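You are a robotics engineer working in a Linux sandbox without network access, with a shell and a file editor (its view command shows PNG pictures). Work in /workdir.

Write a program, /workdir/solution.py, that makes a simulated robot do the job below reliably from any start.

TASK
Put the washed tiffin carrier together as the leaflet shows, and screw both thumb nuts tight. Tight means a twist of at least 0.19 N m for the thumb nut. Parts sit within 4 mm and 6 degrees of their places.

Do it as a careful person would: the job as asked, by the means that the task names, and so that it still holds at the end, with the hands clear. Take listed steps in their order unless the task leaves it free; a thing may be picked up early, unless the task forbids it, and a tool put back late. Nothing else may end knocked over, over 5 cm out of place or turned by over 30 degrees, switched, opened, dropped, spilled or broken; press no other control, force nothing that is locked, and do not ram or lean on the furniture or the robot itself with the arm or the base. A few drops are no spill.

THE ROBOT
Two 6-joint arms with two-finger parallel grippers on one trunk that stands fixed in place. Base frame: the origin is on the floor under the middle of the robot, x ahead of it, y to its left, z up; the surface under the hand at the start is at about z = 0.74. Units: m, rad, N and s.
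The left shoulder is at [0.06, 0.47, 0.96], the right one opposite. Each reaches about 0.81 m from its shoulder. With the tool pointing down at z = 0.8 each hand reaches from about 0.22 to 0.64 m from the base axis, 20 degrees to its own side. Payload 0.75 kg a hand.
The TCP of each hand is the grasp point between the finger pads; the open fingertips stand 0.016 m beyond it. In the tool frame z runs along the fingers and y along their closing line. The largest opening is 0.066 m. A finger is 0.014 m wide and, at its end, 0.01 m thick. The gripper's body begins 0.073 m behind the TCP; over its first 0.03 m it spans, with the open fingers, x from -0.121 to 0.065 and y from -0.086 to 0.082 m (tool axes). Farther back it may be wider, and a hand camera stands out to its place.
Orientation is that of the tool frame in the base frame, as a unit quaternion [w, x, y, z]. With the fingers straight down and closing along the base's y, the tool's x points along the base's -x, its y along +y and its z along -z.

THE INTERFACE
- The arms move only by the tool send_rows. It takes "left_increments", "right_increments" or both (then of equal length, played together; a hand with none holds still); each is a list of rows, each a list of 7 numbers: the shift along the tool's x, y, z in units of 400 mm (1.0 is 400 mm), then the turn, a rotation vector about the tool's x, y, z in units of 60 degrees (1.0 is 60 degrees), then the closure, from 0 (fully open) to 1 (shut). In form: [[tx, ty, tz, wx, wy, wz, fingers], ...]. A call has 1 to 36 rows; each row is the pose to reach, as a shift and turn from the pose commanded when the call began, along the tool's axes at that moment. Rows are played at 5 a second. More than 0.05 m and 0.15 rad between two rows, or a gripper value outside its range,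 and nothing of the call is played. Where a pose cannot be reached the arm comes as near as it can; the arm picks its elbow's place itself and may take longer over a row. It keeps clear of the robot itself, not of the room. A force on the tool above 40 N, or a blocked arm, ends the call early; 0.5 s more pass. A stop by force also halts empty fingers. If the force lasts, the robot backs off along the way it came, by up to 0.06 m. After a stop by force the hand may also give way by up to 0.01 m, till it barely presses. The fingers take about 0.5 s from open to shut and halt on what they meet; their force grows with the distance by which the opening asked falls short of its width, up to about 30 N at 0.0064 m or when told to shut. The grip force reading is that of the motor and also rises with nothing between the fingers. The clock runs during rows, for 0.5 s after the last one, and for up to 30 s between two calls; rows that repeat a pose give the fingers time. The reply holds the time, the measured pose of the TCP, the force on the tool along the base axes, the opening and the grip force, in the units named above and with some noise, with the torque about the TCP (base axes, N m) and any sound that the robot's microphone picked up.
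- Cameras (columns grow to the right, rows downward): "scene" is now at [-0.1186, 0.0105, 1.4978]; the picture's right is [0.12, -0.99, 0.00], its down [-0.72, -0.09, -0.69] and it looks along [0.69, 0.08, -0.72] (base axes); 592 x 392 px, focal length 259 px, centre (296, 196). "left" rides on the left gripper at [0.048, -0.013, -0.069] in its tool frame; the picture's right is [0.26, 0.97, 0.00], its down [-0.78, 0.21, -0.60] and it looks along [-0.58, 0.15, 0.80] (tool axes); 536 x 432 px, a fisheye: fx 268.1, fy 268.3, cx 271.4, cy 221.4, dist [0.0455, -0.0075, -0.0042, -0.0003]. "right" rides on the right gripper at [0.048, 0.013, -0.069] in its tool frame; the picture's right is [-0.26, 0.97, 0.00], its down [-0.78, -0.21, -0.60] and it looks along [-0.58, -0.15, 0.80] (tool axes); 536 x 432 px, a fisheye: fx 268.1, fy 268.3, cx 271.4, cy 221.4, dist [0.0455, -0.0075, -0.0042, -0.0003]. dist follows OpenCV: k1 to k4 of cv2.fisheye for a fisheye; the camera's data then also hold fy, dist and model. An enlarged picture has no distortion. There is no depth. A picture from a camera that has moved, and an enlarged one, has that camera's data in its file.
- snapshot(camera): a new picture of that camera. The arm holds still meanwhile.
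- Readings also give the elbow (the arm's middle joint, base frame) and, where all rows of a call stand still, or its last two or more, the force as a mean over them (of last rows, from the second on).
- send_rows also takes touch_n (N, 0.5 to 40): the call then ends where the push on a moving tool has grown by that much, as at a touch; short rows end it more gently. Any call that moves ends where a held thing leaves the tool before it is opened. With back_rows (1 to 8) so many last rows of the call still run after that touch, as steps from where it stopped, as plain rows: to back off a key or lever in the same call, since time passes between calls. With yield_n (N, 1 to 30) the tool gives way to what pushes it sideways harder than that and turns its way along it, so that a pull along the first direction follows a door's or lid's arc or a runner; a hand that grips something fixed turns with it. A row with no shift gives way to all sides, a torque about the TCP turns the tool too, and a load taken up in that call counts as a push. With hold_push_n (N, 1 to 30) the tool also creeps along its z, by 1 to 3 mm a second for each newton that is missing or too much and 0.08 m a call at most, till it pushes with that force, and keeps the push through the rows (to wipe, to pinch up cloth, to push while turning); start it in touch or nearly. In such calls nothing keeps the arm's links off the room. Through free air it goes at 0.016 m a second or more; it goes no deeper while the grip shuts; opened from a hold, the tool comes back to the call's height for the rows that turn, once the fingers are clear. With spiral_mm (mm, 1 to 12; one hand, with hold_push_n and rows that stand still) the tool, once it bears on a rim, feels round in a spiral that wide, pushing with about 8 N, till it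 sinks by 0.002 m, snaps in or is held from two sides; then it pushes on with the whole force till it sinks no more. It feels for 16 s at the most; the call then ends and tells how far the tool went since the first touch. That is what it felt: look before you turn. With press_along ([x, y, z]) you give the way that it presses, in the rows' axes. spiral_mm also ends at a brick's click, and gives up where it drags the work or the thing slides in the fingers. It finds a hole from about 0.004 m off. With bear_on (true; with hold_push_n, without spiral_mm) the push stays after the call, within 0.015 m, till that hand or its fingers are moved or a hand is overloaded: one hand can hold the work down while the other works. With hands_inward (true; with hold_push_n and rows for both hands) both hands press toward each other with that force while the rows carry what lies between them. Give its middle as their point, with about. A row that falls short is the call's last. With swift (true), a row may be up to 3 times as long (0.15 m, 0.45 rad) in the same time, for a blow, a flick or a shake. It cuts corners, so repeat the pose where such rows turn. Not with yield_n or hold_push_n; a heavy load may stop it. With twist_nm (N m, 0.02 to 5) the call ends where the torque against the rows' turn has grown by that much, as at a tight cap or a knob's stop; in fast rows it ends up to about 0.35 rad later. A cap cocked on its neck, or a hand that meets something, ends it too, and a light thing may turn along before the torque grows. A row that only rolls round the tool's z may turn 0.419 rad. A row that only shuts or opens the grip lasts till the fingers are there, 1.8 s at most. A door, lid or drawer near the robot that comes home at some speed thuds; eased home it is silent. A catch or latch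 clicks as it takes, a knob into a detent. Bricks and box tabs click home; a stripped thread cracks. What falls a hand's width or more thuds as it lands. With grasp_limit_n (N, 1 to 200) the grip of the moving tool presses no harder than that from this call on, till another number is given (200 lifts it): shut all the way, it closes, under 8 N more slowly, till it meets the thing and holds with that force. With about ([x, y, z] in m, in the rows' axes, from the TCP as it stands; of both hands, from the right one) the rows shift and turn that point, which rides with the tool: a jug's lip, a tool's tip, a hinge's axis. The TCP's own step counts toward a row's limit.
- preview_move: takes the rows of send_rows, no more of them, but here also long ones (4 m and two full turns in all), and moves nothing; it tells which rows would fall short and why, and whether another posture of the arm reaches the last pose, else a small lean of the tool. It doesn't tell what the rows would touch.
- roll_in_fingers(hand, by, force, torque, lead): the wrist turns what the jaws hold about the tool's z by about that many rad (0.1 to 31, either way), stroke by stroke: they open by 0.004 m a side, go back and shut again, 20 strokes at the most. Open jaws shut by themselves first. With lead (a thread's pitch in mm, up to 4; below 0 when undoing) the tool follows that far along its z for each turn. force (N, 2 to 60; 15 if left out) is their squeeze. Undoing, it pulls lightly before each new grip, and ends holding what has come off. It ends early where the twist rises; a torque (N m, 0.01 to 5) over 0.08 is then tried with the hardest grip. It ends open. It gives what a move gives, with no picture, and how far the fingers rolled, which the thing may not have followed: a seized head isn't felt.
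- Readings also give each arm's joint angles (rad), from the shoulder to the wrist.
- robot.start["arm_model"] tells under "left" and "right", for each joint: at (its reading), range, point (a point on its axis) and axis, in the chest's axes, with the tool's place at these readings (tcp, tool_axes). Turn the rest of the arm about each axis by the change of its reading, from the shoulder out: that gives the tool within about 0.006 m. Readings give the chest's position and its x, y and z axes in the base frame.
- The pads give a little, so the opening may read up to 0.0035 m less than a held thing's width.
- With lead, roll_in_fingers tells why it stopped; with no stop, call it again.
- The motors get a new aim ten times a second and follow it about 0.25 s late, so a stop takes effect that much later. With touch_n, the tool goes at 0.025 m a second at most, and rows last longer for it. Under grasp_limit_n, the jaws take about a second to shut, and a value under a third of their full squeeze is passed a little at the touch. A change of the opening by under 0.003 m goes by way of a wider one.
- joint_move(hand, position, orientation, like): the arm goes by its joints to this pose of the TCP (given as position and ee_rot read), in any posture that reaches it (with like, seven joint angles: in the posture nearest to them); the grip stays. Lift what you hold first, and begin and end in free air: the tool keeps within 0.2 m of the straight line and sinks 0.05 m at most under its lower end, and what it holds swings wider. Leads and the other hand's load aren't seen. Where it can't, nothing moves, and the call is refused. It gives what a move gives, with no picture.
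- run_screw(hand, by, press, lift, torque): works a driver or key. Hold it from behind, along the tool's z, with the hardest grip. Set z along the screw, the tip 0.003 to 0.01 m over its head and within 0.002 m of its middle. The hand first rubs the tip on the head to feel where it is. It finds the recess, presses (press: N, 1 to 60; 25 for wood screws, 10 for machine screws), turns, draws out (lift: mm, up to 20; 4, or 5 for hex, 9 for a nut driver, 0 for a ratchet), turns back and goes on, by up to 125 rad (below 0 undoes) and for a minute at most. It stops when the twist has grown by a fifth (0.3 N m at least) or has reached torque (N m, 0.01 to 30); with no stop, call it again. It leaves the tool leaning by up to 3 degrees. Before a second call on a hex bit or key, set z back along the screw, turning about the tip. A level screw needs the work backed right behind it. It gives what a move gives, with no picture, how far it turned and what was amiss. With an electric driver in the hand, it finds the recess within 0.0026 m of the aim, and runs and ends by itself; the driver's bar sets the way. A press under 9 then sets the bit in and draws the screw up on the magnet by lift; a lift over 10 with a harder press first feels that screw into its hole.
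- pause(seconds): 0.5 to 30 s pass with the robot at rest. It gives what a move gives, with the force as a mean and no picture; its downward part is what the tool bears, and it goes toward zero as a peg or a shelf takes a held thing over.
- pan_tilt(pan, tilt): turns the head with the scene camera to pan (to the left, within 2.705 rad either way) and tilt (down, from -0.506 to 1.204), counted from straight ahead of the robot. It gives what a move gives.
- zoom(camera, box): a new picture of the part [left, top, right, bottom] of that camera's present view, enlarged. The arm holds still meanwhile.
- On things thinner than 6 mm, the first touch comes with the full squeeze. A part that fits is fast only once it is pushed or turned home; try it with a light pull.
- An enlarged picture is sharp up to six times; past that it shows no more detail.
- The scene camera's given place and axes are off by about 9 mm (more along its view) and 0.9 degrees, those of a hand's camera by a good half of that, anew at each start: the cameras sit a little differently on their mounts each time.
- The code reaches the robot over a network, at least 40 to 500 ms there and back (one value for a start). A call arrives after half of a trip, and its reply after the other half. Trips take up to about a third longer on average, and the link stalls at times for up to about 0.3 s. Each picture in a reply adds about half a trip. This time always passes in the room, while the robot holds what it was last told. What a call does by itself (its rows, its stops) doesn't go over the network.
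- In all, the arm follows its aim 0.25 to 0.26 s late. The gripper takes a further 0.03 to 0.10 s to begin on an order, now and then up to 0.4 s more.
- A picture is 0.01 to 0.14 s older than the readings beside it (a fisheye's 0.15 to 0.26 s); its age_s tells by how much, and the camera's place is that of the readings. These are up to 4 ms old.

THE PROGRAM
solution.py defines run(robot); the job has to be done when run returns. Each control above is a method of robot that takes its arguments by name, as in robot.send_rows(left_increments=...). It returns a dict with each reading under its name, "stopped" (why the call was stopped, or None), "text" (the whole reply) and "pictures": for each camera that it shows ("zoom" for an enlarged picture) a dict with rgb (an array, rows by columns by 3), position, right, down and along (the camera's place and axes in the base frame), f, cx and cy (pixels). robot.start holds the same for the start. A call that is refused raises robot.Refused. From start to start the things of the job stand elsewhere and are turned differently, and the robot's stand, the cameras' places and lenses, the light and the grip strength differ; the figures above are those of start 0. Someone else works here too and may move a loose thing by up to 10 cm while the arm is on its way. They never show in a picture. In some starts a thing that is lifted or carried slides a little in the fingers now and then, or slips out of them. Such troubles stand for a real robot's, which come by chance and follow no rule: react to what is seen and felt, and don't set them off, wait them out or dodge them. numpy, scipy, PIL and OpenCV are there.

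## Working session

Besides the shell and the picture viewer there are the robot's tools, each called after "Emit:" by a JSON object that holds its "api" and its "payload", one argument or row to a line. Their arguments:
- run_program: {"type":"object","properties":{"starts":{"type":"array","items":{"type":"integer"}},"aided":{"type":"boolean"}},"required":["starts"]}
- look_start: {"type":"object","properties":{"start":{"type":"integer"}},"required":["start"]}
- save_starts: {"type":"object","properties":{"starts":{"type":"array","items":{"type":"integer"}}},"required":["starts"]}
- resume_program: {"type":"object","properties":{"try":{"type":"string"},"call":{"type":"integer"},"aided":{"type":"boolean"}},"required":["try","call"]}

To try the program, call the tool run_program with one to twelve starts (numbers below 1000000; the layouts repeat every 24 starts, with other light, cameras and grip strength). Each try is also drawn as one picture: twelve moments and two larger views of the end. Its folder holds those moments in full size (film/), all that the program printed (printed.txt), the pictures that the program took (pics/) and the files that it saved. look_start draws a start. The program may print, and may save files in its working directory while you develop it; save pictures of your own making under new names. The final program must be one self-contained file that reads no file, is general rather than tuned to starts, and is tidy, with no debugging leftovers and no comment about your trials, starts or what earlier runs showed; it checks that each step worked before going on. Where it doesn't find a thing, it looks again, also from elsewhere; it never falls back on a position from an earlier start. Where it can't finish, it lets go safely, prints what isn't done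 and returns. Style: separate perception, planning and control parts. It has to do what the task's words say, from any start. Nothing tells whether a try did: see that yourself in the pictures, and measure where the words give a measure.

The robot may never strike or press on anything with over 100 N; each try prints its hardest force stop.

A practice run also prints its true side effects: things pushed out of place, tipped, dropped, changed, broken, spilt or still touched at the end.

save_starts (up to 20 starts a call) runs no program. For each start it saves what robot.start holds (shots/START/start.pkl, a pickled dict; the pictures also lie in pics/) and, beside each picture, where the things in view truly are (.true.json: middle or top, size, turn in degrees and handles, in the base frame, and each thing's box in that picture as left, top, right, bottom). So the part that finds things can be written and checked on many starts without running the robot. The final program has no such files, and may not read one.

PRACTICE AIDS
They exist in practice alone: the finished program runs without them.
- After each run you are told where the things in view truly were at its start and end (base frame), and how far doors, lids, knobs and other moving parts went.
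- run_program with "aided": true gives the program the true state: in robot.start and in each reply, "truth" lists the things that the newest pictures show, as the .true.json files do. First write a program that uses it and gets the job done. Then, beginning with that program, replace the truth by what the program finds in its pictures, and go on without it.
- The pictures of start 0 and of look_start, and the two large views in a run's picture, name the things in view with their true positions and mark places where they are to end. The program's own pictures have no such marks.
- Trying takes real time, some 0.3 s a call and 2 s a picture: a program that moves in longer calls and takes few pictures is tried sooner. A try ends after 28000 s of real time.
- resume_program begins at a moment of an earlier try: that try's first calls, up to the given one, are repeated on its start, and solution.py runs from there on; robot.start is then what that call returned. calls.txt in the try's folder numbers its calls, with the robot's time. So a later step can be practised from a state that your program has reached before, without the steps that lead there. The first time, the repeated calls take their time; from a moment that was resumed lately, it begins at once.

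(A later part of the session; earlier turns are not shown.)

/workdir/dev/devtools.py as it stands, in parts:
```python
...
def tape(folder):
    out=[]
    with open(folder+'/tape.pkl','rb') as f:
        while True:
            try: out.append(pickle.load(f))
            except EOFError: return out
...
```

```bash
cd /workdir; grep -v -e picture -e ' obs ' runs/032_start75/log.txt | awk '$1>1470' | cut -c1-140 | grep -v -e 'truth frame' -e 'truth carrier' -e checkpoint -e 'at nut' -e likely -e watch -e plan | head -120
```

```text
1476.6 #735 stack [0.76 0.75] nut z 169.0
1476.6 #735    truth thumb nut [0.382, 0.058, 0.927] -43.0 0 [0.919, 0.936]
1476.6 #735 ===== tighten
1488.9 #740 stack [0.75 0.78] nut z 167.8
1488.9 #740    truth thumb nut [0.368, -0.089, 0.927] -3.0 0 [0.919, 0.936]
1493.3 #743 stack [0.79 0.76] nut z 168.1
1493.3 #743    truth thumb nut [0.368, -0.089, 0.927] -3.0 0 [0.919, 0.936]
1504.9 #749 stack [0.68 0.82] nut z 168.8
1504.9 #749    truth thumb nut [0.381, 0.057, 0.927] -42.0 0 [0.919, 0.936]
1509.1 #752 stack [0.73 0.79] nut z 168.3
1509.1 #752    truth thumb nut [0.381, 0.057, 0.927] -42.0 0 [0.919, 0.936]
1520.4 #759 stroke 0 of 7 friction 0.07 [0.06 0.05 0.08]
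1520.4 #759    truth thumb nut [0.381, 0.057, 0.927] -93.0 0 [0.919, 0.936]
1525.7 #762 stroke 1 of 7 friction 0.07 [0.05 0.21 0.36]
1525.7 #762    truth thumb nut [0.382, 0.058, 0.927] -124.0 0 [0.919, 0.936]
1535.7 #771 stack [0.73 0.72] nut z 168.0
1535.7 #771    truth thumb nut [0.382, 0.058, 0.927] -124.0 0 [0.919, 0.936]
1535.7 #771 ===== tighten
1546.1 #776 stack [0.78 0.76] nut z 168.2
1546.1 #776    truth thumb nut [0.382, 0.058, 0.927] -124.0 0 [0.919, 0.936]
1550.6 #779 stack [0.8  0.73] nut z 168.6
1550.6 #779    truth thumb nut [0.382, 0.058, 0.927] -124.0 0 [0.919, 0.936]
1559.5 #785 stack [0.76 0.83] nut z 169.0
1559.5 #785    truth thumb nut [0.369, -0.089, 0.927] -3.0 0 [0.919, 0.936]
1563.5 #788 stack [0.72 0.78] nut z 168.2
1563.5 #788    truth thumb nut [0.369, -0.09, 0.927] -3.0 0 [0.919, 0.936]
1567.0 #791 stack [0.73 0.8 ] nut z 168.0
1567.0 #791    truth thumb nut [0.369, -0.09, 0.927] -3.0 0 [0.919, 0.936]
1578.1 #797 stroke 0 of 7 friction 0.06 [0.47]
1578.1 #797    truth thumb nut [0.369, -0.089, 0.927] -5.0 0 [0.919, 0.936]
1588.1 #806 stack [0.79 0.76] nut z 167.8
1588.1 #806    truth thumb nut [0.369, -0.089, 0.927] -5.0 0 [0.919, 0.936]
1588.1 #806 ===== tighten
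1598.3 #811 stack [0.74 0.79] nut z 167.8
1598.3 #811    truth thumb nut [0.369, -0.089, 0.927] -5.0 0 [0.919, 0.936]
1602.7 #814 stack [0.8  0.74] nut z 168.0
1602.7 #814    truth thumb nut [0.369, -0.089, 0.927] -5.0 0 [0.919, 0.936]
1606.3 #817 stack [0.79 0.76] nut z 168.0
1606.3 #817    truth thumb nut [0.369, -0.089, 0.927] -5.0 0 [0.919, 0.936]
1610.0 #820 stack [0.8  0.75] nut z 168.0
1610.0 #820    truth thumb nut [0.369, -0.089, 0.927] -5.0 0 [0.919, 0.936]
1619.0 #826 stack [0.72 0.82] nut z 168.8
1619.0 #826    truth thumb nut [0.381, 0.057, 0.927] -124.0 0 [0.919, 0.936]
1623.5 #829 stack [0.75 0.81] nut z 167.9
1623.5 #829    truth thumb nut [0.381, 0.057, 0.927] -124.0 0 [0.919, 0.936]
1634.8 #836 stroke 0 of 7 friction 0.10 [0.41 0.21 0.35]
1634.8 #836    truth thumb nut [0.382, 0.057, 0.927] -124.0 0 [0.919, 0.936]
1640.5 #839 TROUBLE the left arm was stopped: stopped in row 2 (left hand): the held thing left the tool; the commanded pose is now the meas
1660.5 #849 stack at [ 0.354 -0.005  0.753] 0.84
1660.5 #849 ===== tighten
1674.6 #854 stack [0.74 0.79] nut z 168.1
1674.6 #854    truth thumb nut [0.369, -0.091, 0.927] -4.0 0 [0.919, 0.936]
1679.0 #857 stack [0.79 0.76] nut z 168.3
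1679.0 #857    truth thumb nut [0.369, -0.091, 0.927] -4.0 0 [0.919, 0.936]
1682.7 #860 stack [0.8  0.75] nut z 168.0
1682.7 #860    truth thumb nut [0.369, -0.091, 0.927] -4.0 0 [0.919, 0.936]
1686.6 #863 stack [0.8  0.76] nut z 168.1
1686.6 #863    truth thumb nut [0.369, -0.091, 0.927] -4.0 0 [0.919, 0.936]
1695.4 #869 stack [0.7  0.82] nut z 168.8
1695.4 #869    truth thumb nut [0.38, 0.056, 0.927] -121.0 0 [0.919, 0.936]
1699.5 #872 stack [0.72 0.79] nut z 168.1
1699.5 #872    truth thumb nut [0.38, 0.056, 0.927] -121.0 0 [0.919, 0.936]
1710.5 #878 stroke 0 of 7 friction 0.07 [0.47]
1710.5 #878    truth thumb nut [0.383, 0.056, 0.927] -125.0 0 [0.919, 0.936]
1720.1 #887 stack [0.74 0.73] nut z 168.1
1720.1 #887    truth thumb nut [0.383, 0.056, 0.927] -125.0 0 [0.919, 0.936]
1720.1 #887 ===== tighten
1730.6 #892 stack [0.79 0.76] nut z 168.2
1730.6 #892    truth thumb nut [0.383, 0.056, 0.927] -125.0 0 [0.919, 0.936]
1735.0 #895 stack [0.8  0.73] nut z 169.1
1735.0 #895    truth thumb nut [0.383, 0.056, 0.927] -125.0 0 [0.919, 0.936]
1741.7 #900 stack [0.75 0.82] nut z 168.8
1741.7 #900    truth thumb nut [0.369, -0.091, 0.927] -5.0 0 [0.919, 0.936]
1745.8 #903 stack [0.74 0.79] nut z 168.3
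1745.8 #903    truth thumb nut [0.369, -0.091, 0.927] -5.0 0 [0.919, 0.936]
1749.4 #906 stack [0.72 0.79] nut z 168.2
1749.4 #906    truth thumb nut [0.369, -0.091, 0.927] -5.0 0 [0.919, 0.936]
1760.4 #912 stroke 0 of 7 friction 0.05 [0.44]
1760.4 #912    truth thumb nut [0.368, -0.091, 0.927] -7.0 0 [0.919, 0.936]
1770.4 #921 stack [0.78 0.76] nut z 167.8
1770.4 #921    truth thumb nut [0.368, -0.091, 0.927] -7.0 0 [0.919, 0.936]
1784.5 #926 stack at [ 0.355 -0.005  0.753] 0.84
1784.5 #926 ===== probe
1798.7 #931 stack [0.73 0.8 ] nut z 168.1
1798.7 #931    truth thumb nut [0.368, -0.091, 0.927] -7.0 0 [0.919, 0.936]
1803.5 #934 stack [0.8  0.75] nut z 168.2
1803.5 #934    truth thumb nut [0.368, -0.091, 0.927] -7.0 0 [0.919, 0.936]
1807.3 #937 stack [0.8  0.77] nut z 167.9
1807.3 #937    truth thumb nut [0.368, -0.091, 0.927] -7.0 0 [0.919, 0.936]
1816.0 #943 stack [0.72 0.82] nut z 168.9
1816.0 #943    truth thumb nut [0.384, 0.056, 0.927] -125.0 0 [0.919, 0.936]
1820.4 #946 stack [0.7  0.81] nut z 168.1
1820.4 #946    truth thumb nut [0.384, 0.056, 0.927] -125.0 0 [0.919, 0.936]
1835.4 #956 undo left 0 f -0.08 -0.05@-118 -0.04@-110 -0.04@-100 -0.05@-87 -0.01@-74
1844.6 #963 undo left 1 f -0.08 -0.07@-67 -0.02@-59 -0.05@-49 -0.04@-36 -0.01@-23
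1853.6 #970 undo left 2 f -0.08 -0.03@-16 -0.01@-9 -0.04@2 -0.01@15 -0.01@28
1871.9 #981 stack [0.79 0.77] nut z 168.4
1871.9 #981    truth thumb nut [0.384, 0.056, 0.928] 28.0 0 [0.919, 0.936]
1876.8 #984 stack [0.79 0.73] nut z 168.8
1876.8 #984    truth thumb nut [0.384, 0.056, 0.928] 28.0 0 [0.919, 0.936]
1886.0 #990 stack [0.75 0.83] nut z 168.8
1886.0 #990    truth thumb nut [0.368, -0.091, 0.927] -7.0 0 [0.919, 0.936]
1890.5 #993 stack [0.73 0.79] nut z 168.0
1890.5 #993    truth thumb nut [0.368, -0.09, 0.927] -6.0 0 [0.919, 0.936]
1894.4 #996 stack [0.73 0.81] nut z 168.0
1894.4 #996    truth thumb nut [0.368, -0.09, 0.927] -6.0 0 [0.919, 0.936]
1909.8 #1006 undo right 0 f -0.07 -0.16@1 -0.16@8 -0.10@18 -0.10@31 -0.06@44
1919.0 #1013 undo right 1 f -0.07 -0.03@52 -0.04@60 -0.03@70 -0.07@83 -0.06@95
1928.2 #1020 undo right 2 f -0.07 -0.04@103 -0.01@111 -0.03@122 -0.05@135 -0.03@147
```

```bash
cd /workdir; cat dev/p5_arm.py; cat dev/turns.py; cat dev/ramp.py
```

```text
from p3_parts import *  #DEV
from p4_linkage import *  #DEV
from scipy.spatial.distance import cdist

# ======================================================================================
# Control 1: one arm. It learns from its camera where its tool truly is, and leads its
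# soft joints by as much as weight and friction hold them back.
# ======================================================================================


class Trouble(Exception):
    """A step did not work out."""


class Link:
    """The robot's controls, with the newest readings."""

    def __init__(self, robot):
        self.robot, self.readings = robot, dict(robot.start)

    def call(self, control, **arguments):
        try:
            reply = getattr(self.robot, control)(**arguments)
        except self.robot.Refused as refusal:
            raise Trouble(f"{control} was refused: {refusal}")
        self.readings.update(reply)
        self.calls = getattr(self, 'calls', 0) + 1  #DEV
        return reply


class ReadingError:
    """The nudge from the tool's read pose to its true one, as a Gaussian process over the postures."""

    DEVIATIONS = np.r_[[1.2 * DEG] * 3, [2.5 * DEG] * 3,           # offsets of the joints
                       0.15 * DEG, 0.15 * DEG, 1.5 * DEG,          # their give under weight, per N m
                       0.01, 0.01, 0.004, 0.2 * DEG, 0.2 * DEG, DEG,   # offset of the scene camera's frame
                       [MM] * 3, [0.3 * DEG] * 3]                  # error left in the hand camera's mount
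    LOCAL = np.diag(np.r_[[1.2 * MM] * 3, [0.3 * DEG] * 3] ** 2)

    def __init__(self, linkage):
        self.linkage = linkage
        self.postures, self.rows, self.errors, self.noises = [], [], [], []
        self.load = 0.0
        self.weights = np.zeros(len(self.DEVIATIONS))

    def features(self, q):
        jacobian, tool = self.linkage.jacobian(q), self.linkage.tool(q)
        rigid = np.tile(np.eye(6), q.shape[:-1] + (1, 1))
        rigid[..., :3, 3:] = np.swapaxes(cross(np.eye(3), tool[..., None, :3, 3]), -1, -2)
        own = np.zeros_like(rigid)
        own[..., :3, :3] = own[..., 3:, 3:] = tool[..., :3, :3]
        give = (jacobian * self.linkage.weight(q, self.load)[..., None, :])[..., [1, 2, 4]]
        return np.concatenate([jacobian, give, rigid, own], -1) * self.DEVIATIONS

    def _kinship(self, postures):
        return np.exp(-cdist(postures, self.postures) / 0.6)

    def _local(self, postures):
        return np.kron(self._kinship(postures), self.LOCAL)

    def learn(self, q, error, noise):
        self.postures.append(q), self.rows.extend(self.features(q)), self.errors.extend(error), self.noises.append(noise)
        rows = np.array(self.rows)
        self._inverse = np.linalg.inv(rows @ rows.T + self._local(np.array(self.postures)) + block_diag(*self.noises))
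        self._pulls = self._inverse @ self.errors
        self.weights = rows.T @ self._pulls

    def at(self, q):
        """The expected nudge for each of the postures."""
        nudge = self.features(q) @ self.weights
        if self.postures:
            nudge += (self._kinship(q.reshape(-1, 6)) @ self._pulls.reshape(-1, 6) @ self.LOCAL).reshape(q.shape)
        return nudge

    def covariance(self, q):
        rows = self.features(q)
        prior = rows @ rows.T + self.LOCAL
        if not self.postures:
            return prior
        between = rows @ np.array(self.rows).T + self._local(q[None])
        return prior - between @ self._inverse @ between.T


class Arm:
    SAG = np.array([0, 2.9, 3.0, 11, 10, 0]) * 1e-3                # rad per N m of weight
    FRICTION = np.array([5.2, 3.0, 3.0, 2.5, 2.2, 4.8]) * 1e-3     # rad
    LOAD_FRICTION = np.array([0, 1.4, 1.6, 2.5, 0, 0]) * 1e-3      # rad per N m of weight

    def __init__(self, link, name):
        self.link, self.name, self.side = link, name, 1 if name == "left" else -1
        self.linkage = Linkage(link.readings["arm_model"][name], link.readings["chest position"])
        self.error = ReadingError(self.linkage)
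        self.given_mount = self.mount = inverse(self.reading) @ View(link.readings["pictures"][name]).given
        self.command, self.closure = None, 0.0      # the command is None while it is not known
        self.held, self.in_hand = None, None

    @property
    def reading(self):
        w, x, y, z = self.link.readings[self.name + "_ee_rot"]
        return pose(self.link.readings[self.name + "_position"], Rotation.from_quat([x, y, z, w]).as_matrix())

    @property
    def opening(self):
        return max(0.0, self.link.readings[self.name + "_gripper_width"])

    @property
    def twist(self):
        """The torque that works against a roll of the tool, with the wrist's own friction."""
        return -float(self.reading[:3, 2] @ self.link.readings[self.name + "_wrist_torque"])

    @property
    def joints(self):
        return self.linkage.joints(self.reading)

    @property
    def pose(self):
        return self.pose_at(self.joints)

    def pose_at(self, q):
        """Where the tool truly is at these joint readings."""
        return nudged(self.linkage.tool(q), self.error.at(q))

    def joints_for(self, goal):
        """The joint readings at which the tool truly is at the goal."""
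        q = self.linkage.joints(goal)
        for _ in range(2):
            q = self.linkage.joints(nudged(goal, -self.error.at(q)))
        return q

    def hand(self, opening=None):
        return hand_shape(round((self.opening if opening is None else opening) / MM), self.side)

    def solids(self, q=None, opening=None):
        """The hand, the forearm and the upper arm in the present posture, or in any number of others."""
        q = np.atleast_2d(self.joints if q is None else q)
        elbow, wrist, _, axes = self.linkage.chain(q)
        links = [pose(elbow, axes_from(axes[:, 1], unit(end - elbow))) for end in (wrist, self.linkage.shoulder)]
        return [Node(place, self.hand(opening)) for place in self.pose_at(q)] + [Node(place, LINK) for place in np.concatenate(links)]

    def trunk_room(self, q, opening=None):
        """How far the hand stays outside the zone round the trunk, which the robot keeps it out of by its readings."""
        tools = self.linkage.tool(q)
        x, _, z = np.moveaxis(tools[..., :3, :3] @ self.hand(opening).skin.T + tools[..., :3, 3:], -2, 0)
        return np.hypot(np.maximum(x - TRUNK_FRONT, 0), np.maximum(z - TRUNK_TOP, 0)).min() - 10 * MM

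    def fix_command(self):
        """Makes the commanded pose known exactly, by commanding outright the one that holds the arm where it is."""
        q = self.joints
        self.command = self.linkage.tool(q + self.SAG * self.linkage.weight(q, self.error.load))
        x, y, z, w = Rotation.from_matrix(self.command[:3, :3]).as_quat().tolist()
        self.link.call("joint_move", hand=self.name, position=self.command[:3, 3].tolist(), orientation=[w, x, y, z],
                       like=list(self.link.readings[self.name + "_joint angles"]))

    def play(self, commands, closures=None, **options):
        """Sends the poses as rows, with the present closure unless one is given for each."""
        closures = np.full(len(commands), self.closure) if closures is None else np.array(closures, float)
        for chunk in np.array_split(np.arange(len(commands)), 1 + (len(commands) - 1) // 36):
            relative = inverse(self.command) @ commands[chunk]
            rows = np.c_[relative[:, :3, 3] / 0.4, rotvec(relative) / (60 * DEG), closures[chunk]]
            reply = self.link.call("send_rows", **{self.name + "_increments": rows.tolist()}, **options)
            self.command, self.closure = commands[chunk[-1]], closures[chunk[-1]]
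            if self.held:
                self.held.pose = self.pose @ self.in_hand
            if hindrance := reply["stopped"] or next((key for key in reply if "out of reach" in key), None):
                self.command = None
                raise Trouble(f"the {self.name} arm was stopped: {hindrance}")

    def follow(self, path, speed=0.16, **options):
        """Runs from the present posture through the postures of the path, and eases in at its end."""
        path = np.r_[self.joints[None], path]
        path = resampled(path, np.abs(np.diff(path, axis=0)).max(1) / 0.02)
        tools = self.linkage.tool(path)
        steps = difference(tools[1:], tools[:-1])
        lengths = np.maximum(np.linalg.norm(steps[:, :3], axis=1) / (0.2 * speed), np.linalg.norm(steps[:, 3:], axis=1) / 0.11)
        rows = resampled(path, lengths, ease=True)[1:]
        moves = np.diff(np.r_[path[:1], rows], axis=0)
        sliding = np.sign(moves) * (np.abs(rows - path[0]).max(0) > 0.0008)
        rows, sliding = np.r_[rows, rows[-1:], rows[-1:]], np.r_[sliding, sliding[-1:], np.zeros((1, 6))]
        weight = self.linkage.weight(rows, self.error.load)
        leads = self.SAG * weight + sliding * (self.FRICTION + self.LOAD_FRICTION * np.abs(weight))
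        self.play(self.linkage.tool(rows + leads), **options)

    def straight(self, start, goal):
        """The postures along a straight line between two poses."""
        step = difference(goal, start)
        count = int(max(norm(step[:3]) / 0.01, norm(step[3:]) / 0.1)) + 1
        return self.joints_for(nudged(start, np.outer(np.arange(1, count + 1) / count, step)))

    def move(self, *goals, speed=0.06):
        path = np.concatenate([self.straight(*leg) for leg in zip((self.pose,) + goals, goals)])
        if self.linkage.room(path).min() < 0:
            raise Trouble(f"the {self.name} arm cannot reach that far")
        self.follow(path, speed)

    def grip(self, opening, **options):
        self.closure = float(np.clip(1 - opening / WIDEST, 0, 1))
        self.play(np.array([self.command] * 2), **options)

    def feel_for_hole(self):
        """Presses what the hand holds straight down and feels round till it sinks."""
        self.link.call("send_rows", **{self.name + "_increments": [[0, 0, 0, 0, 0, 0, self.closure]] * 4},
                       hold_push_n=4, spiral_mm=5, press_along=(-self.command[2, :3]).tolist())
        self.fix_command()
        self.held.pose = self.pose @ self.in_hand

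    def hold(self, part):
        """Notes that the hand now carries the part, or nothing."""
        self.error.load = part.kind.mass if part else 0.0
        self.held, self.in_hand = part, part and inverse(self.pose) @ part.pose


def resampled(path, lengths, ease=False):
    """Points along a path whose legs have these lengths, at most one unit apart."""
    along = np.r_[0, np.cumsum(lengths + 1e-9)]
    if ease:
        count = int(along[-1]) + 4
        pace = np.minimum(1, np.minimum(0.45 * np.arange(1, count + 1), 0.3 * np.arange(count, 0, -1) - 0.15))
        marks = np.r_[0, np.cumsum(pace)] / pace.sum() * along[-1]
    else:
        marks = np.union1d(along, np.arange(along[-1]))
    return np.stack([np.interp(marks, along, values) for values in path.T], 1)
import sys,numpy as np, devtools as D
for run in sys.argv[1:]:
    T=D.tape('/workdir/runs/'+run); st={}
    for i,(n,a,r) in enumerate(T):
        tr=r.get('truth') or []
        fr=[t for t in tr if t['name']=='carrier frame']
        if not fr: continue
        fr=fr[0]
        for t in tr:
            if t['name']=='thumb nut' and 0.92<t['centre'][2]<0.9345 and np.hypot(*(np.array(t['centre'][:2])-fr['centre'][:2]))<0.08:
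                side='L' if t['centre'][1]>fr['centre'][1] else 'R'; yaw=t['yaw']-fr['yaw']
                s=st.setdefault(side,dict(yaw=yaw,total=0,marks=[],z=None))
                d=-((yaw-s['yaw']+330)%360-330); s['total']+=d; s['yaw']=yaw
                z=(round(t['centre'][2]*1000)+round(t['foot_top_z'][0]*1000)+8.5)/2
                if z!=s['z']: s['marks'].append((i,z-900,round(s['total']/360,2))); s['z']=z
    for k,s in st.items(): print(run,k,'total %.2f'%(s['total']/360),' '.join('%d:%.2f@%.2f'%m for m in s['marks'] if m[1]<28.3)[:230])
import sys,numpy as np, devtools as D
from scipy.spatial.transform import Rotation
import cv2
runs=sys.argv[1:]; ims=[]
for run in runs:
    T=D.tape('/workdir/runs/'+run); st={}; P={'L':[],'R':[]}
    for i,(n,a,r) in enumerate(T):
        tr=r.get('truth') or []
        fr=[t for t in tr if t['name']=='carrier frame']
        if not fr: continue
        fr=fr[0]
        for t in tr:
            if t['name']=='thumb nut' and 0.92<t['centre'][2]<0.9345 and np.hypot(*(np.array(t['centre'][:2])-fr['centre'][:2]))<0.08:
                side='L' if t['centre'][1]>fr['centre'][1] else 'R'; yaw=t['yaw']-fr['yaw']; h='left' if side=='L' else 'right'
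                s=st.setdefault(side,dict(yaw=yaw,total=0))
                s['total']+=-((yaw-s['yaw']+330)%360-330); s['yaw']=yaw
                if n=='send_rows' and h+'_increments' in a and a[h+'_increments'][-1][6]>0.95 and abs(a[h+'_increments'][-1][5])>0.01:
                    w,x,y,z=r[h+'_ee_rot']; tw=-Rotation.from_quat([x,y,z,w]).as_matrix()[:,2]@r[h+'_wrist_torque']
                    P[side].append((s['total']/360,tw,i))
    im=np.full((170,1300,3),255,np.uint8); X=lambda t:int((t-4.7)*480)+20; Y=lambda v:int(160-v*260)
    for t in np.arange(4.8,7.4,.2): cv2.line(im,(X(t),0),(X(t),160),(225,)*3); cv2.putText(im,'%.1f'%t,(X(t)-10,169),0,.35,(0,0,0))
    for v in np.arange(0,.6,.1): cv2.line(im,(20,Y(v)),(1300,Y(v)),(225,)*3); cv2.putText(im,'%.1f'%v,(0,Y(v)+3),0,.33,(0,0,0))
    for j,(k,c) in enumerate((('L',(0,0,255)),('R',(255,0,0)))):
        p=[(X(a),Y(b)) for a,b,_ in P[k]]
        for q in p: cv2.circle(im,q,2,c,-1)
        if p: cv2.polylines(im,[np.array(p)],0,c); cv2.putText(im,'%s %s from #%d'%(run,k,P[k][0][2]),(120,14+14*j),0,.4,c)
    ims.append(im)
cv2.imwrite('/workdir/tmp/ramp.png',np.vstack(ims))
```

```bash
cd /workdir/dev; python ramp.py 032_start75 032_start76 032_start77 032_start80 032_start81 032_start82; cp ../tmp/ramp.png ../tmp/rampA.png; python ramp.py 032_start84 032_start86 032_start88 032_start89 032_start90 032_start95; cp ../tmp/ramp.png ../tmp/rampB.png
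```

```text
(no output)
```

View /workdir/tmp/rampA.png

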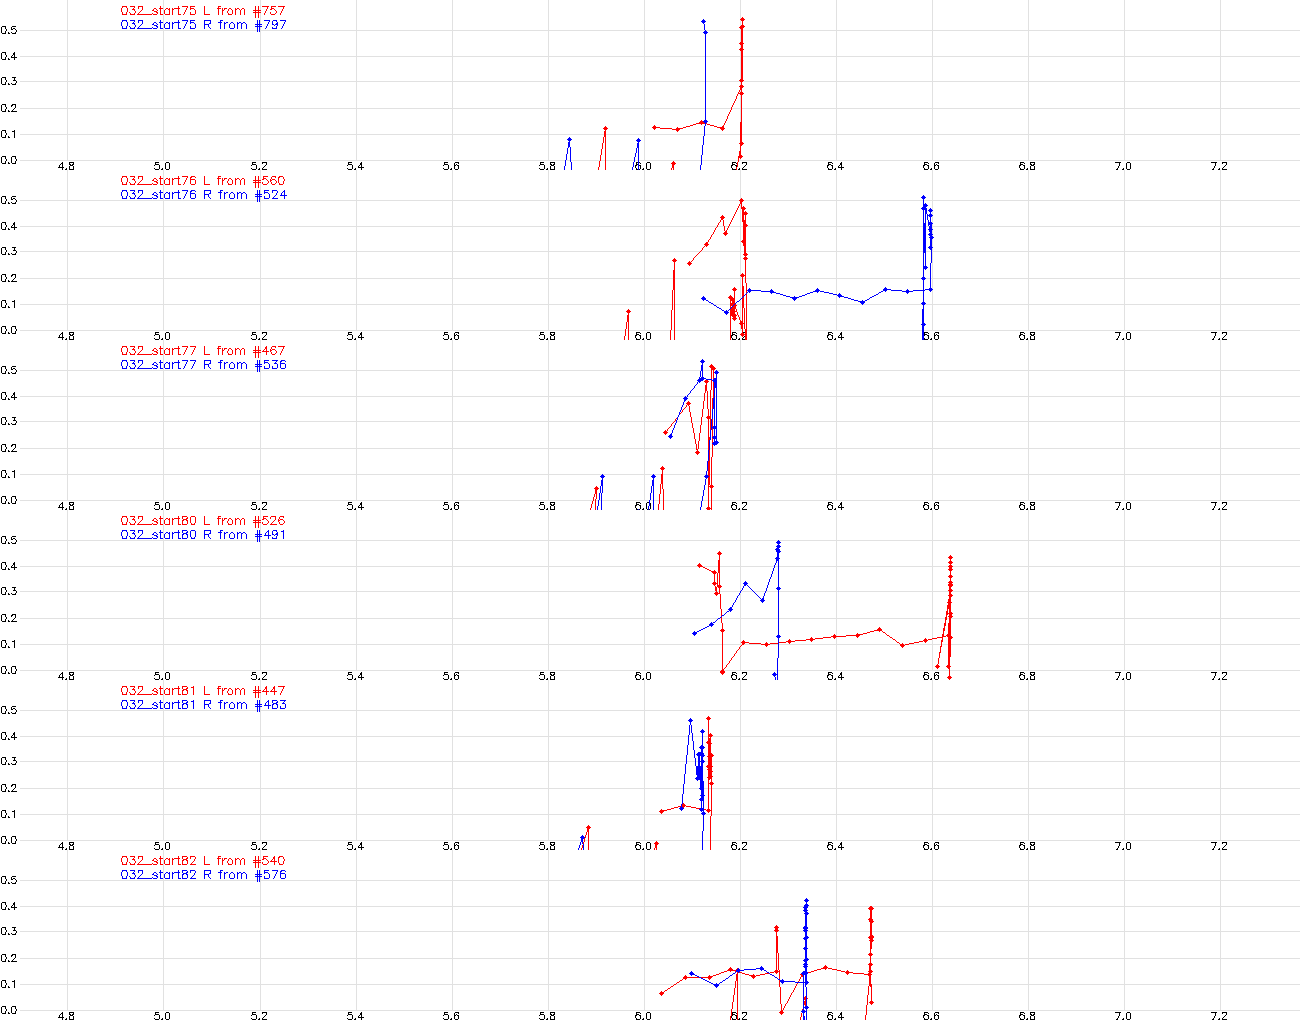

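View /workdir/tmp/rampB.png

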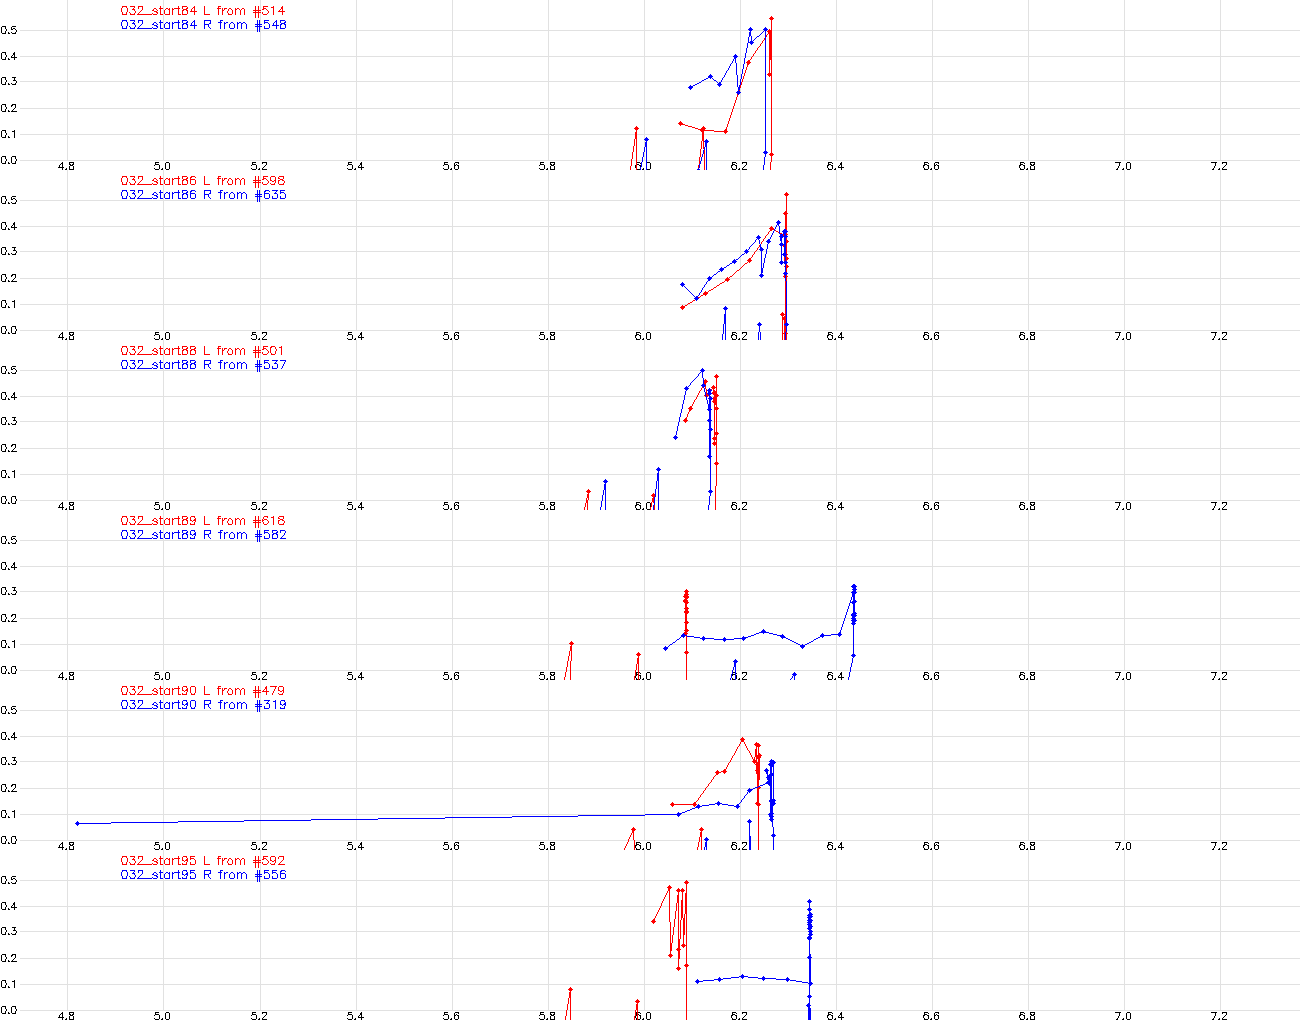

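```bash
cd /workdir/dev; cat > /tmp/q.py <<'E'
import sys,numpy as np, devtools as D
T=D.tape('/workdir/runs/032_start82')
n,a,r=T[770]
print(r['text'][:1500])
for t in r['truth']: print(t)
print([k for k in r])
E
PYTHONPATH=. python /tmp/q.py; python turns.py 032_start{75,76,77,80,81,82,84,86,88,89,90,95}
```

```text
032_start75 L total 5.78 588:28.25@4.82 629:28.25@4.82 727:27.75@5.65 728:27.25@5.97 839:27.75@6.20 842:27.25@6.20 970:27.75@5.78 1004:27.25@5.78 1005:27.75@5.78 1008:27.25@5.78 1011:27.75@5.78 1017:27.25@5.78 1019:27.75@5.78
032_start75 R total 5.71 686:28.25@4.87 704:27.75@5.71 705:27.25@6.12 839:26.75@6.12 840:27.25@6.12 1015:27.75@5.84
032_start76 R total 6.58 374:28.25@4.84 493:27.75@5.67 494:27.25@6.08 530:26.75@6.36 533:27.25@6.36 583:26.75@6.36 595:27.25@6.41 596:26.75@6.46 610:27.25@6.60 644:26.75@6.59 647:26.25@6.59 648:26.75@6.59 653:27.25@6.59 658:26.75@6.59 659:27.25@6.58
032_start76 L total 5.83 470:28.25@5.26 471:27.75@5.67 472:27.25@6.08 524:27.75@6.08 530:27.25@6.08 533:27.75@6.08 548:27.25@6.08 550:27.75@6.08 552:27.25@6.08 553:27.75@6.08 556:27.25@6.08 558:27.75@6.09 561:27.25@6.13 598:27.75@6.21 601:27.25@6.21 641:2
032_start77 L total 5.76 314:28.25@4.81 347:28.25@4.81 405:28.25@4.81 437:27.75@5.61 438:27.25@6.00 470:27.75@6.13 471:27.25@6.13 651:27.75@6.04 652:27.25@6.02 662:27.75@5.79
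032_start77 R total 5.80 406:28.25@4.84 414:27.75@5.59 415:27.25@6.03 539:27.75@6.12 540:27.25@6.12 605:27.75@6.15 608:27.25@6.15 709:27.75@5.80 710:27.25@5.80
032_start80 R total 6.27 461:28.25@5.21 462:27.75@5.62 463:27.25@6.07 616:28.25@6.28 618:27.25@6.28 619:27.75@6.28 620:27.25@6.28 693:26.75@6.28 694:27.25@6.28
032_start80 L total 6.64 434:28.25@4.83 440:27.75@5.65 441:27.25@6.07 531:27.75@6.16 532:27.25@6.16 534:28.25@6.16 535:27.75@6.16 538:27.25@6.16 569:26.75@6.35 587:27.25@6.64 616:26.75@6.64 618:27.25@6.64 638:26.75@6.64 652:27.25@6.61 654:26.75@6.61 656:2
032_start81 L total 5.74 301:28.25@4.83 332:28.25@4.83 418:27.75@5.65 419:27.25@5.99 610:27.75@6.03 611:27.25@6.01 621:27.75@5.78
032_start81 R total 5.73 388:28.25@4.84 396:27.75@5.66 397:27.25@6.08 664:27.75@5.83
032_start82 L total 6.06 377:28.25@4.81 507:27.75@5.64 508:27.25@5.99 615:27.75@6.29 617:27.25@6.29 648:26.75@6.33 657:27.25@6.47 686:26.75@6.47 687:27.25@6.47 689:26.75@6.47 690:27.25@6.47 692:26.75@6.47 693:27.25@6.47 711:26.75@6.47 735:27.25@6.47 764:2
032_start82 R total 6.33 467:28.25@4.81 474:27.75@5.64 475:27.25@6.06 581:26.75@6.34 585:27.25@6.34 635:26.75@6.34 657:27.25@6.34 685:27.75@6.34 687:27.25@6.34 688:27.75@6.34 690:27.25@6.34 691:27.75@6.34 693:27.25@6.34 711:26.75@6.34 735:27.25@6.34 763:2
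032_start84 L total 5.84 484:28.25@5.20 485:27.75@5.61 486:27.25@6.03 654:27.75@6.16 656:27.25@6.12 657:27.75@6.12 663:27.25@5.99 664:27.75@5.98
032_start84 R total 5.88 462:28.25@5.24 463:27.75@5.65 464:27.25@6.06 717:27.75@5.88
032_start86 L total 6.29 568:28.25@5.21 569:27.75@5.62 570:27.25@6.04 683:27.75@6.30 684:27.25@6.29 686:28.25@6.29 687:27.75@6.30 689:27.25@6.30 797:27.75@6.29 799:27.25@6.29 800:27.75@6.29 802:27.25@6.29
032_start86 R total 6.09 545:28.25@5.09 547:27.75@5.70 548:27.25@6.06
032_start88 L total 5.74 334:28.25@4.82 383:28.25@4.82 470:27.75@5.64 471:27.25@6.05 666:27.75@5.88 668:27.25@5.84 669:27.75@5.81
032_start88 R total 5.81 440:28.25@4.84 448:27.75@5.62 449:27.25@6.06
032_start89 R total 6.07 436:28.25@4.85 552:27.75@5.61 553:27.25@6.00 656:26.75@6.37 669:27.25@6.44 766:26.75@6.44 786:27.25@6.30
032_start89 L total 5.71 522:28.25@4.85 530:27.75@5.67 531:27.25@6.08 823:27.75@6.09 825:27.25@6.09 832:27.75@5.95 835:27.25@5.85 837:27.75@5.85
032_start90 R total 6.01 414:28.25@5.18 415:27.75@5.58 416:27.25@6.03 678:27.75@6.01 679:27.25@6.01
032_start90 L total 5.84 392:28.25@5.19 393:27.75@5.61 394:27.25@6.01 695:27.75@5.91
032_start95 R total 6.34 410:28.25@4.84 442:28.25@4.84 526:27.75@5.67 527:27.25@6.06 556:27.75@6.11 557:27.25@6.16 562:26.75@6.35 565:27.25@6.35 628:27.75@6.34 631:27.25@6.34 701:27.75@6.34 707:27.25@6.34
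032_start95 L total 5.71 502:28.25@5.20 503:27.75@5.60 504:27.25@6.01 798:27.75@5.99 799:27.25@5.97 807:27.75@5.81Traceback (most recent call last):
  File "/tmp/q.py", line 1, in <module>
    import sys,numpy as np, devtools as D
  File "/workdir/dev/devtools.py", line 1, in <module>
    import os,cv2,numpy as np,time,pickle
ModuleNotFoundError: No module named 'cv2'
```

```bash
cd /workdir; ls runs/032_start82/; tail -5 runs/032_start82/printed.txt; tail -3 runs/032_start82/calls.txt | cut -c1-300; ls runs | cut -d_ -f1 | uniq -c
```

```text
calls.txt
film
film.png
log.txt
ov
pics
printed.txt
solution.py
state105.pkl
state137.pkl
state168.pkl
state199.pkl
state232.pkl
state264.pkl
state296.pkl
state384.pkl
state515.pkl
state52.pkl
state554.pkl
state590.pkl
state625.pkl
state662.pkl
state68.pkl
state701.pkl
state740.pkl
states.pkl
tape.pkl
   plan nut [(1, 0, 0, 20)] [0.0, 0.94] 3
   watch 454 1.71 [-0.22  0.19  0.11]
   watch 454 1.71 [-0.22  0.19  0.11]
   watch 450 1.73 [-0.19 -0.16  0.09]
Trouble: the left arm was stopped: stopped in row 2 (left hand): the held thing left the tool; the commanded pose is now the measured one
875 1583.3 s send_rows
876 1584.5 s send_rows
877 1587.3 s send_rows
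      1 004
      1 005
      1 006
      1 007
      4 008
      3 009
      3 010
      2 011
     12 012
     12 013
      1 014
      1 015
      1 016
      1 017
      1 018
      1 019
      1 020
      1 021
      1 022
      1 023
      1 024
      1 025
      4 026
      4 027
      2 028
      3 029
      2 030
      8 031
     12 032
```

```bash
cd /workdir/dev; cp /tmp/q.py q_tmp.py; python q_tmp.py; rm q_tmp.py
```

```text
time_s: 1433.5
left_position: [0.3723, 0.0474, 0.9424]
left_ee_rot: [-0.225, -0.634, 0.706, -0.22]
left_force: [-1.1, 1.5, 0.4]
left_wrist_torque: [-0.05, -0.13, 0.07]
left_gripper_width: 0.0253
left_finger_force: 6.6
left_joint angles: [0.759, 0.372, 0.0, 1.595, 0.661, 0.848, 1.855]
left_elbow: [0.1789, 0.3543, 1.219]
right_position: [0.355, -0.1143, 0.9459]
right_ee_rot: [-0.016, 0.865, 0.502, -0.014]
right_force: [-2.2, -7.1, 6.5]
right_wrist_torque: [-0.03, 0.18, 0.17]
right_gripper_width: 0.0221
right_finger_force: 22.2
right_joint angles: [0.86, 0.403, 0.0, 1.393, 0.042, 1.36, 2.941]
right_elbow: [0.1698, -0.339, 1.2122]
right joints allow a turn about the tool's z of: [0.0, -5.934]
chest position: [-0.0001, -0.0001, 0.96]
chest axes: [[1.0, 0.0, 0.0002], [0.0, 1.0, 0.0002], [-0.0002, -0.0002, 1.0]]
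head pan, tilt: [0.0, 0.85]
{'name': 'carrier frame', 'centre': [0.367, -0.031, 0.841], 'size': [0.168, 0.128, 0.181], 'yaw': -93.0, 'tilt': 1, 'foot_top_z': [0.749, 0.933]}
{'name': 'food tin', 'centre': [0.367, -0.032, 0.784], 'size': [0.166, 0.121, 0.055], 'yaw': 87.0, 'tilt': 1, 'foot_top_z': [0.755, 0.813]}
{'name': 'food tin', 'centre': [0.366, -0.031, 0.834], 'size': [0.166, 0.121, 0.055], 'yaw': -92.0, 'tilt': 1, 'foot_top_z': [0.805, 0.863]}
{'name': 'food tin', 'centre': [0.367, -0.03, 0.884], 'size': [0.166, 0.121, 0.055], 'yaw': 88.0, 'tilt': 1, 'foot_top_z': [0.855, 0.913]}
{'name': 'tin lid', 'centre': [0.369, -0.029, 0.921], 'size': [0.122, 0.122, 0.032], 'yaw': -157.0, 'tilt': 1, 'foot_top_z': [0.904, 0.939]}
{'name': 'carrying handle', 'centre': [0.367, -0.03, 0.951], 'size': [0.172, 0.026, 0.072], 'yaw': 87.0, 'tilt': 1, 'foot_top_z': [0.914, 0.989]}
{'name': 'thumb nut', 'centre': [0.371, 0.044, 0.927], 'size': [0.026, 0.026, 0.017], 'yaw': -98.0, 'tilt': 1, 'foot_top_z': [0.918, 0.936]}
{'name': 'thumb nut', 'centre': [0.364, -0.104, 0.929], 'size': [0.026, 0.026, 0.017], 'yaw': -154.0, 'tilt': 1, 'foot_top_z': [0.92, 0.938]}
{'name': 'brown draining board', 'centre': [0.406, -0.126, 0.745], 'size': [0.66, 0.36, 0.01], 'yaw': -90.0, 'tilt': 0, 'foot_top_z': [0.74, 0.75]}
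{'name': 'tiffin carrier leaflet', 'centre': [0.757, -0.002, 0.873], 'size': [0.42, 0.193, 0.265], 'yaw': -93.0, 'tilt': 0, 'foot_top_z': [0.74, 1.005]}
['stopped', 'text', 'time_s', 'left_position', 'left_ee_rot', 'left_force', 'left_wrist_torque', 'left_gripper_width', 'left_finger_force', 'left_joint angles', 'left_elbow', 'right_position', 'right_ee_rot', 'right_force', 'right_wrist_torque', 'right_gripper_width', 'right_finger_force', 'right_joint angles', 'right_elbow', "right joints allow a turn about the tool's z of", 'chest position', 'chest axes', 'head pan, tilt', 'truth', 'pictures']
```

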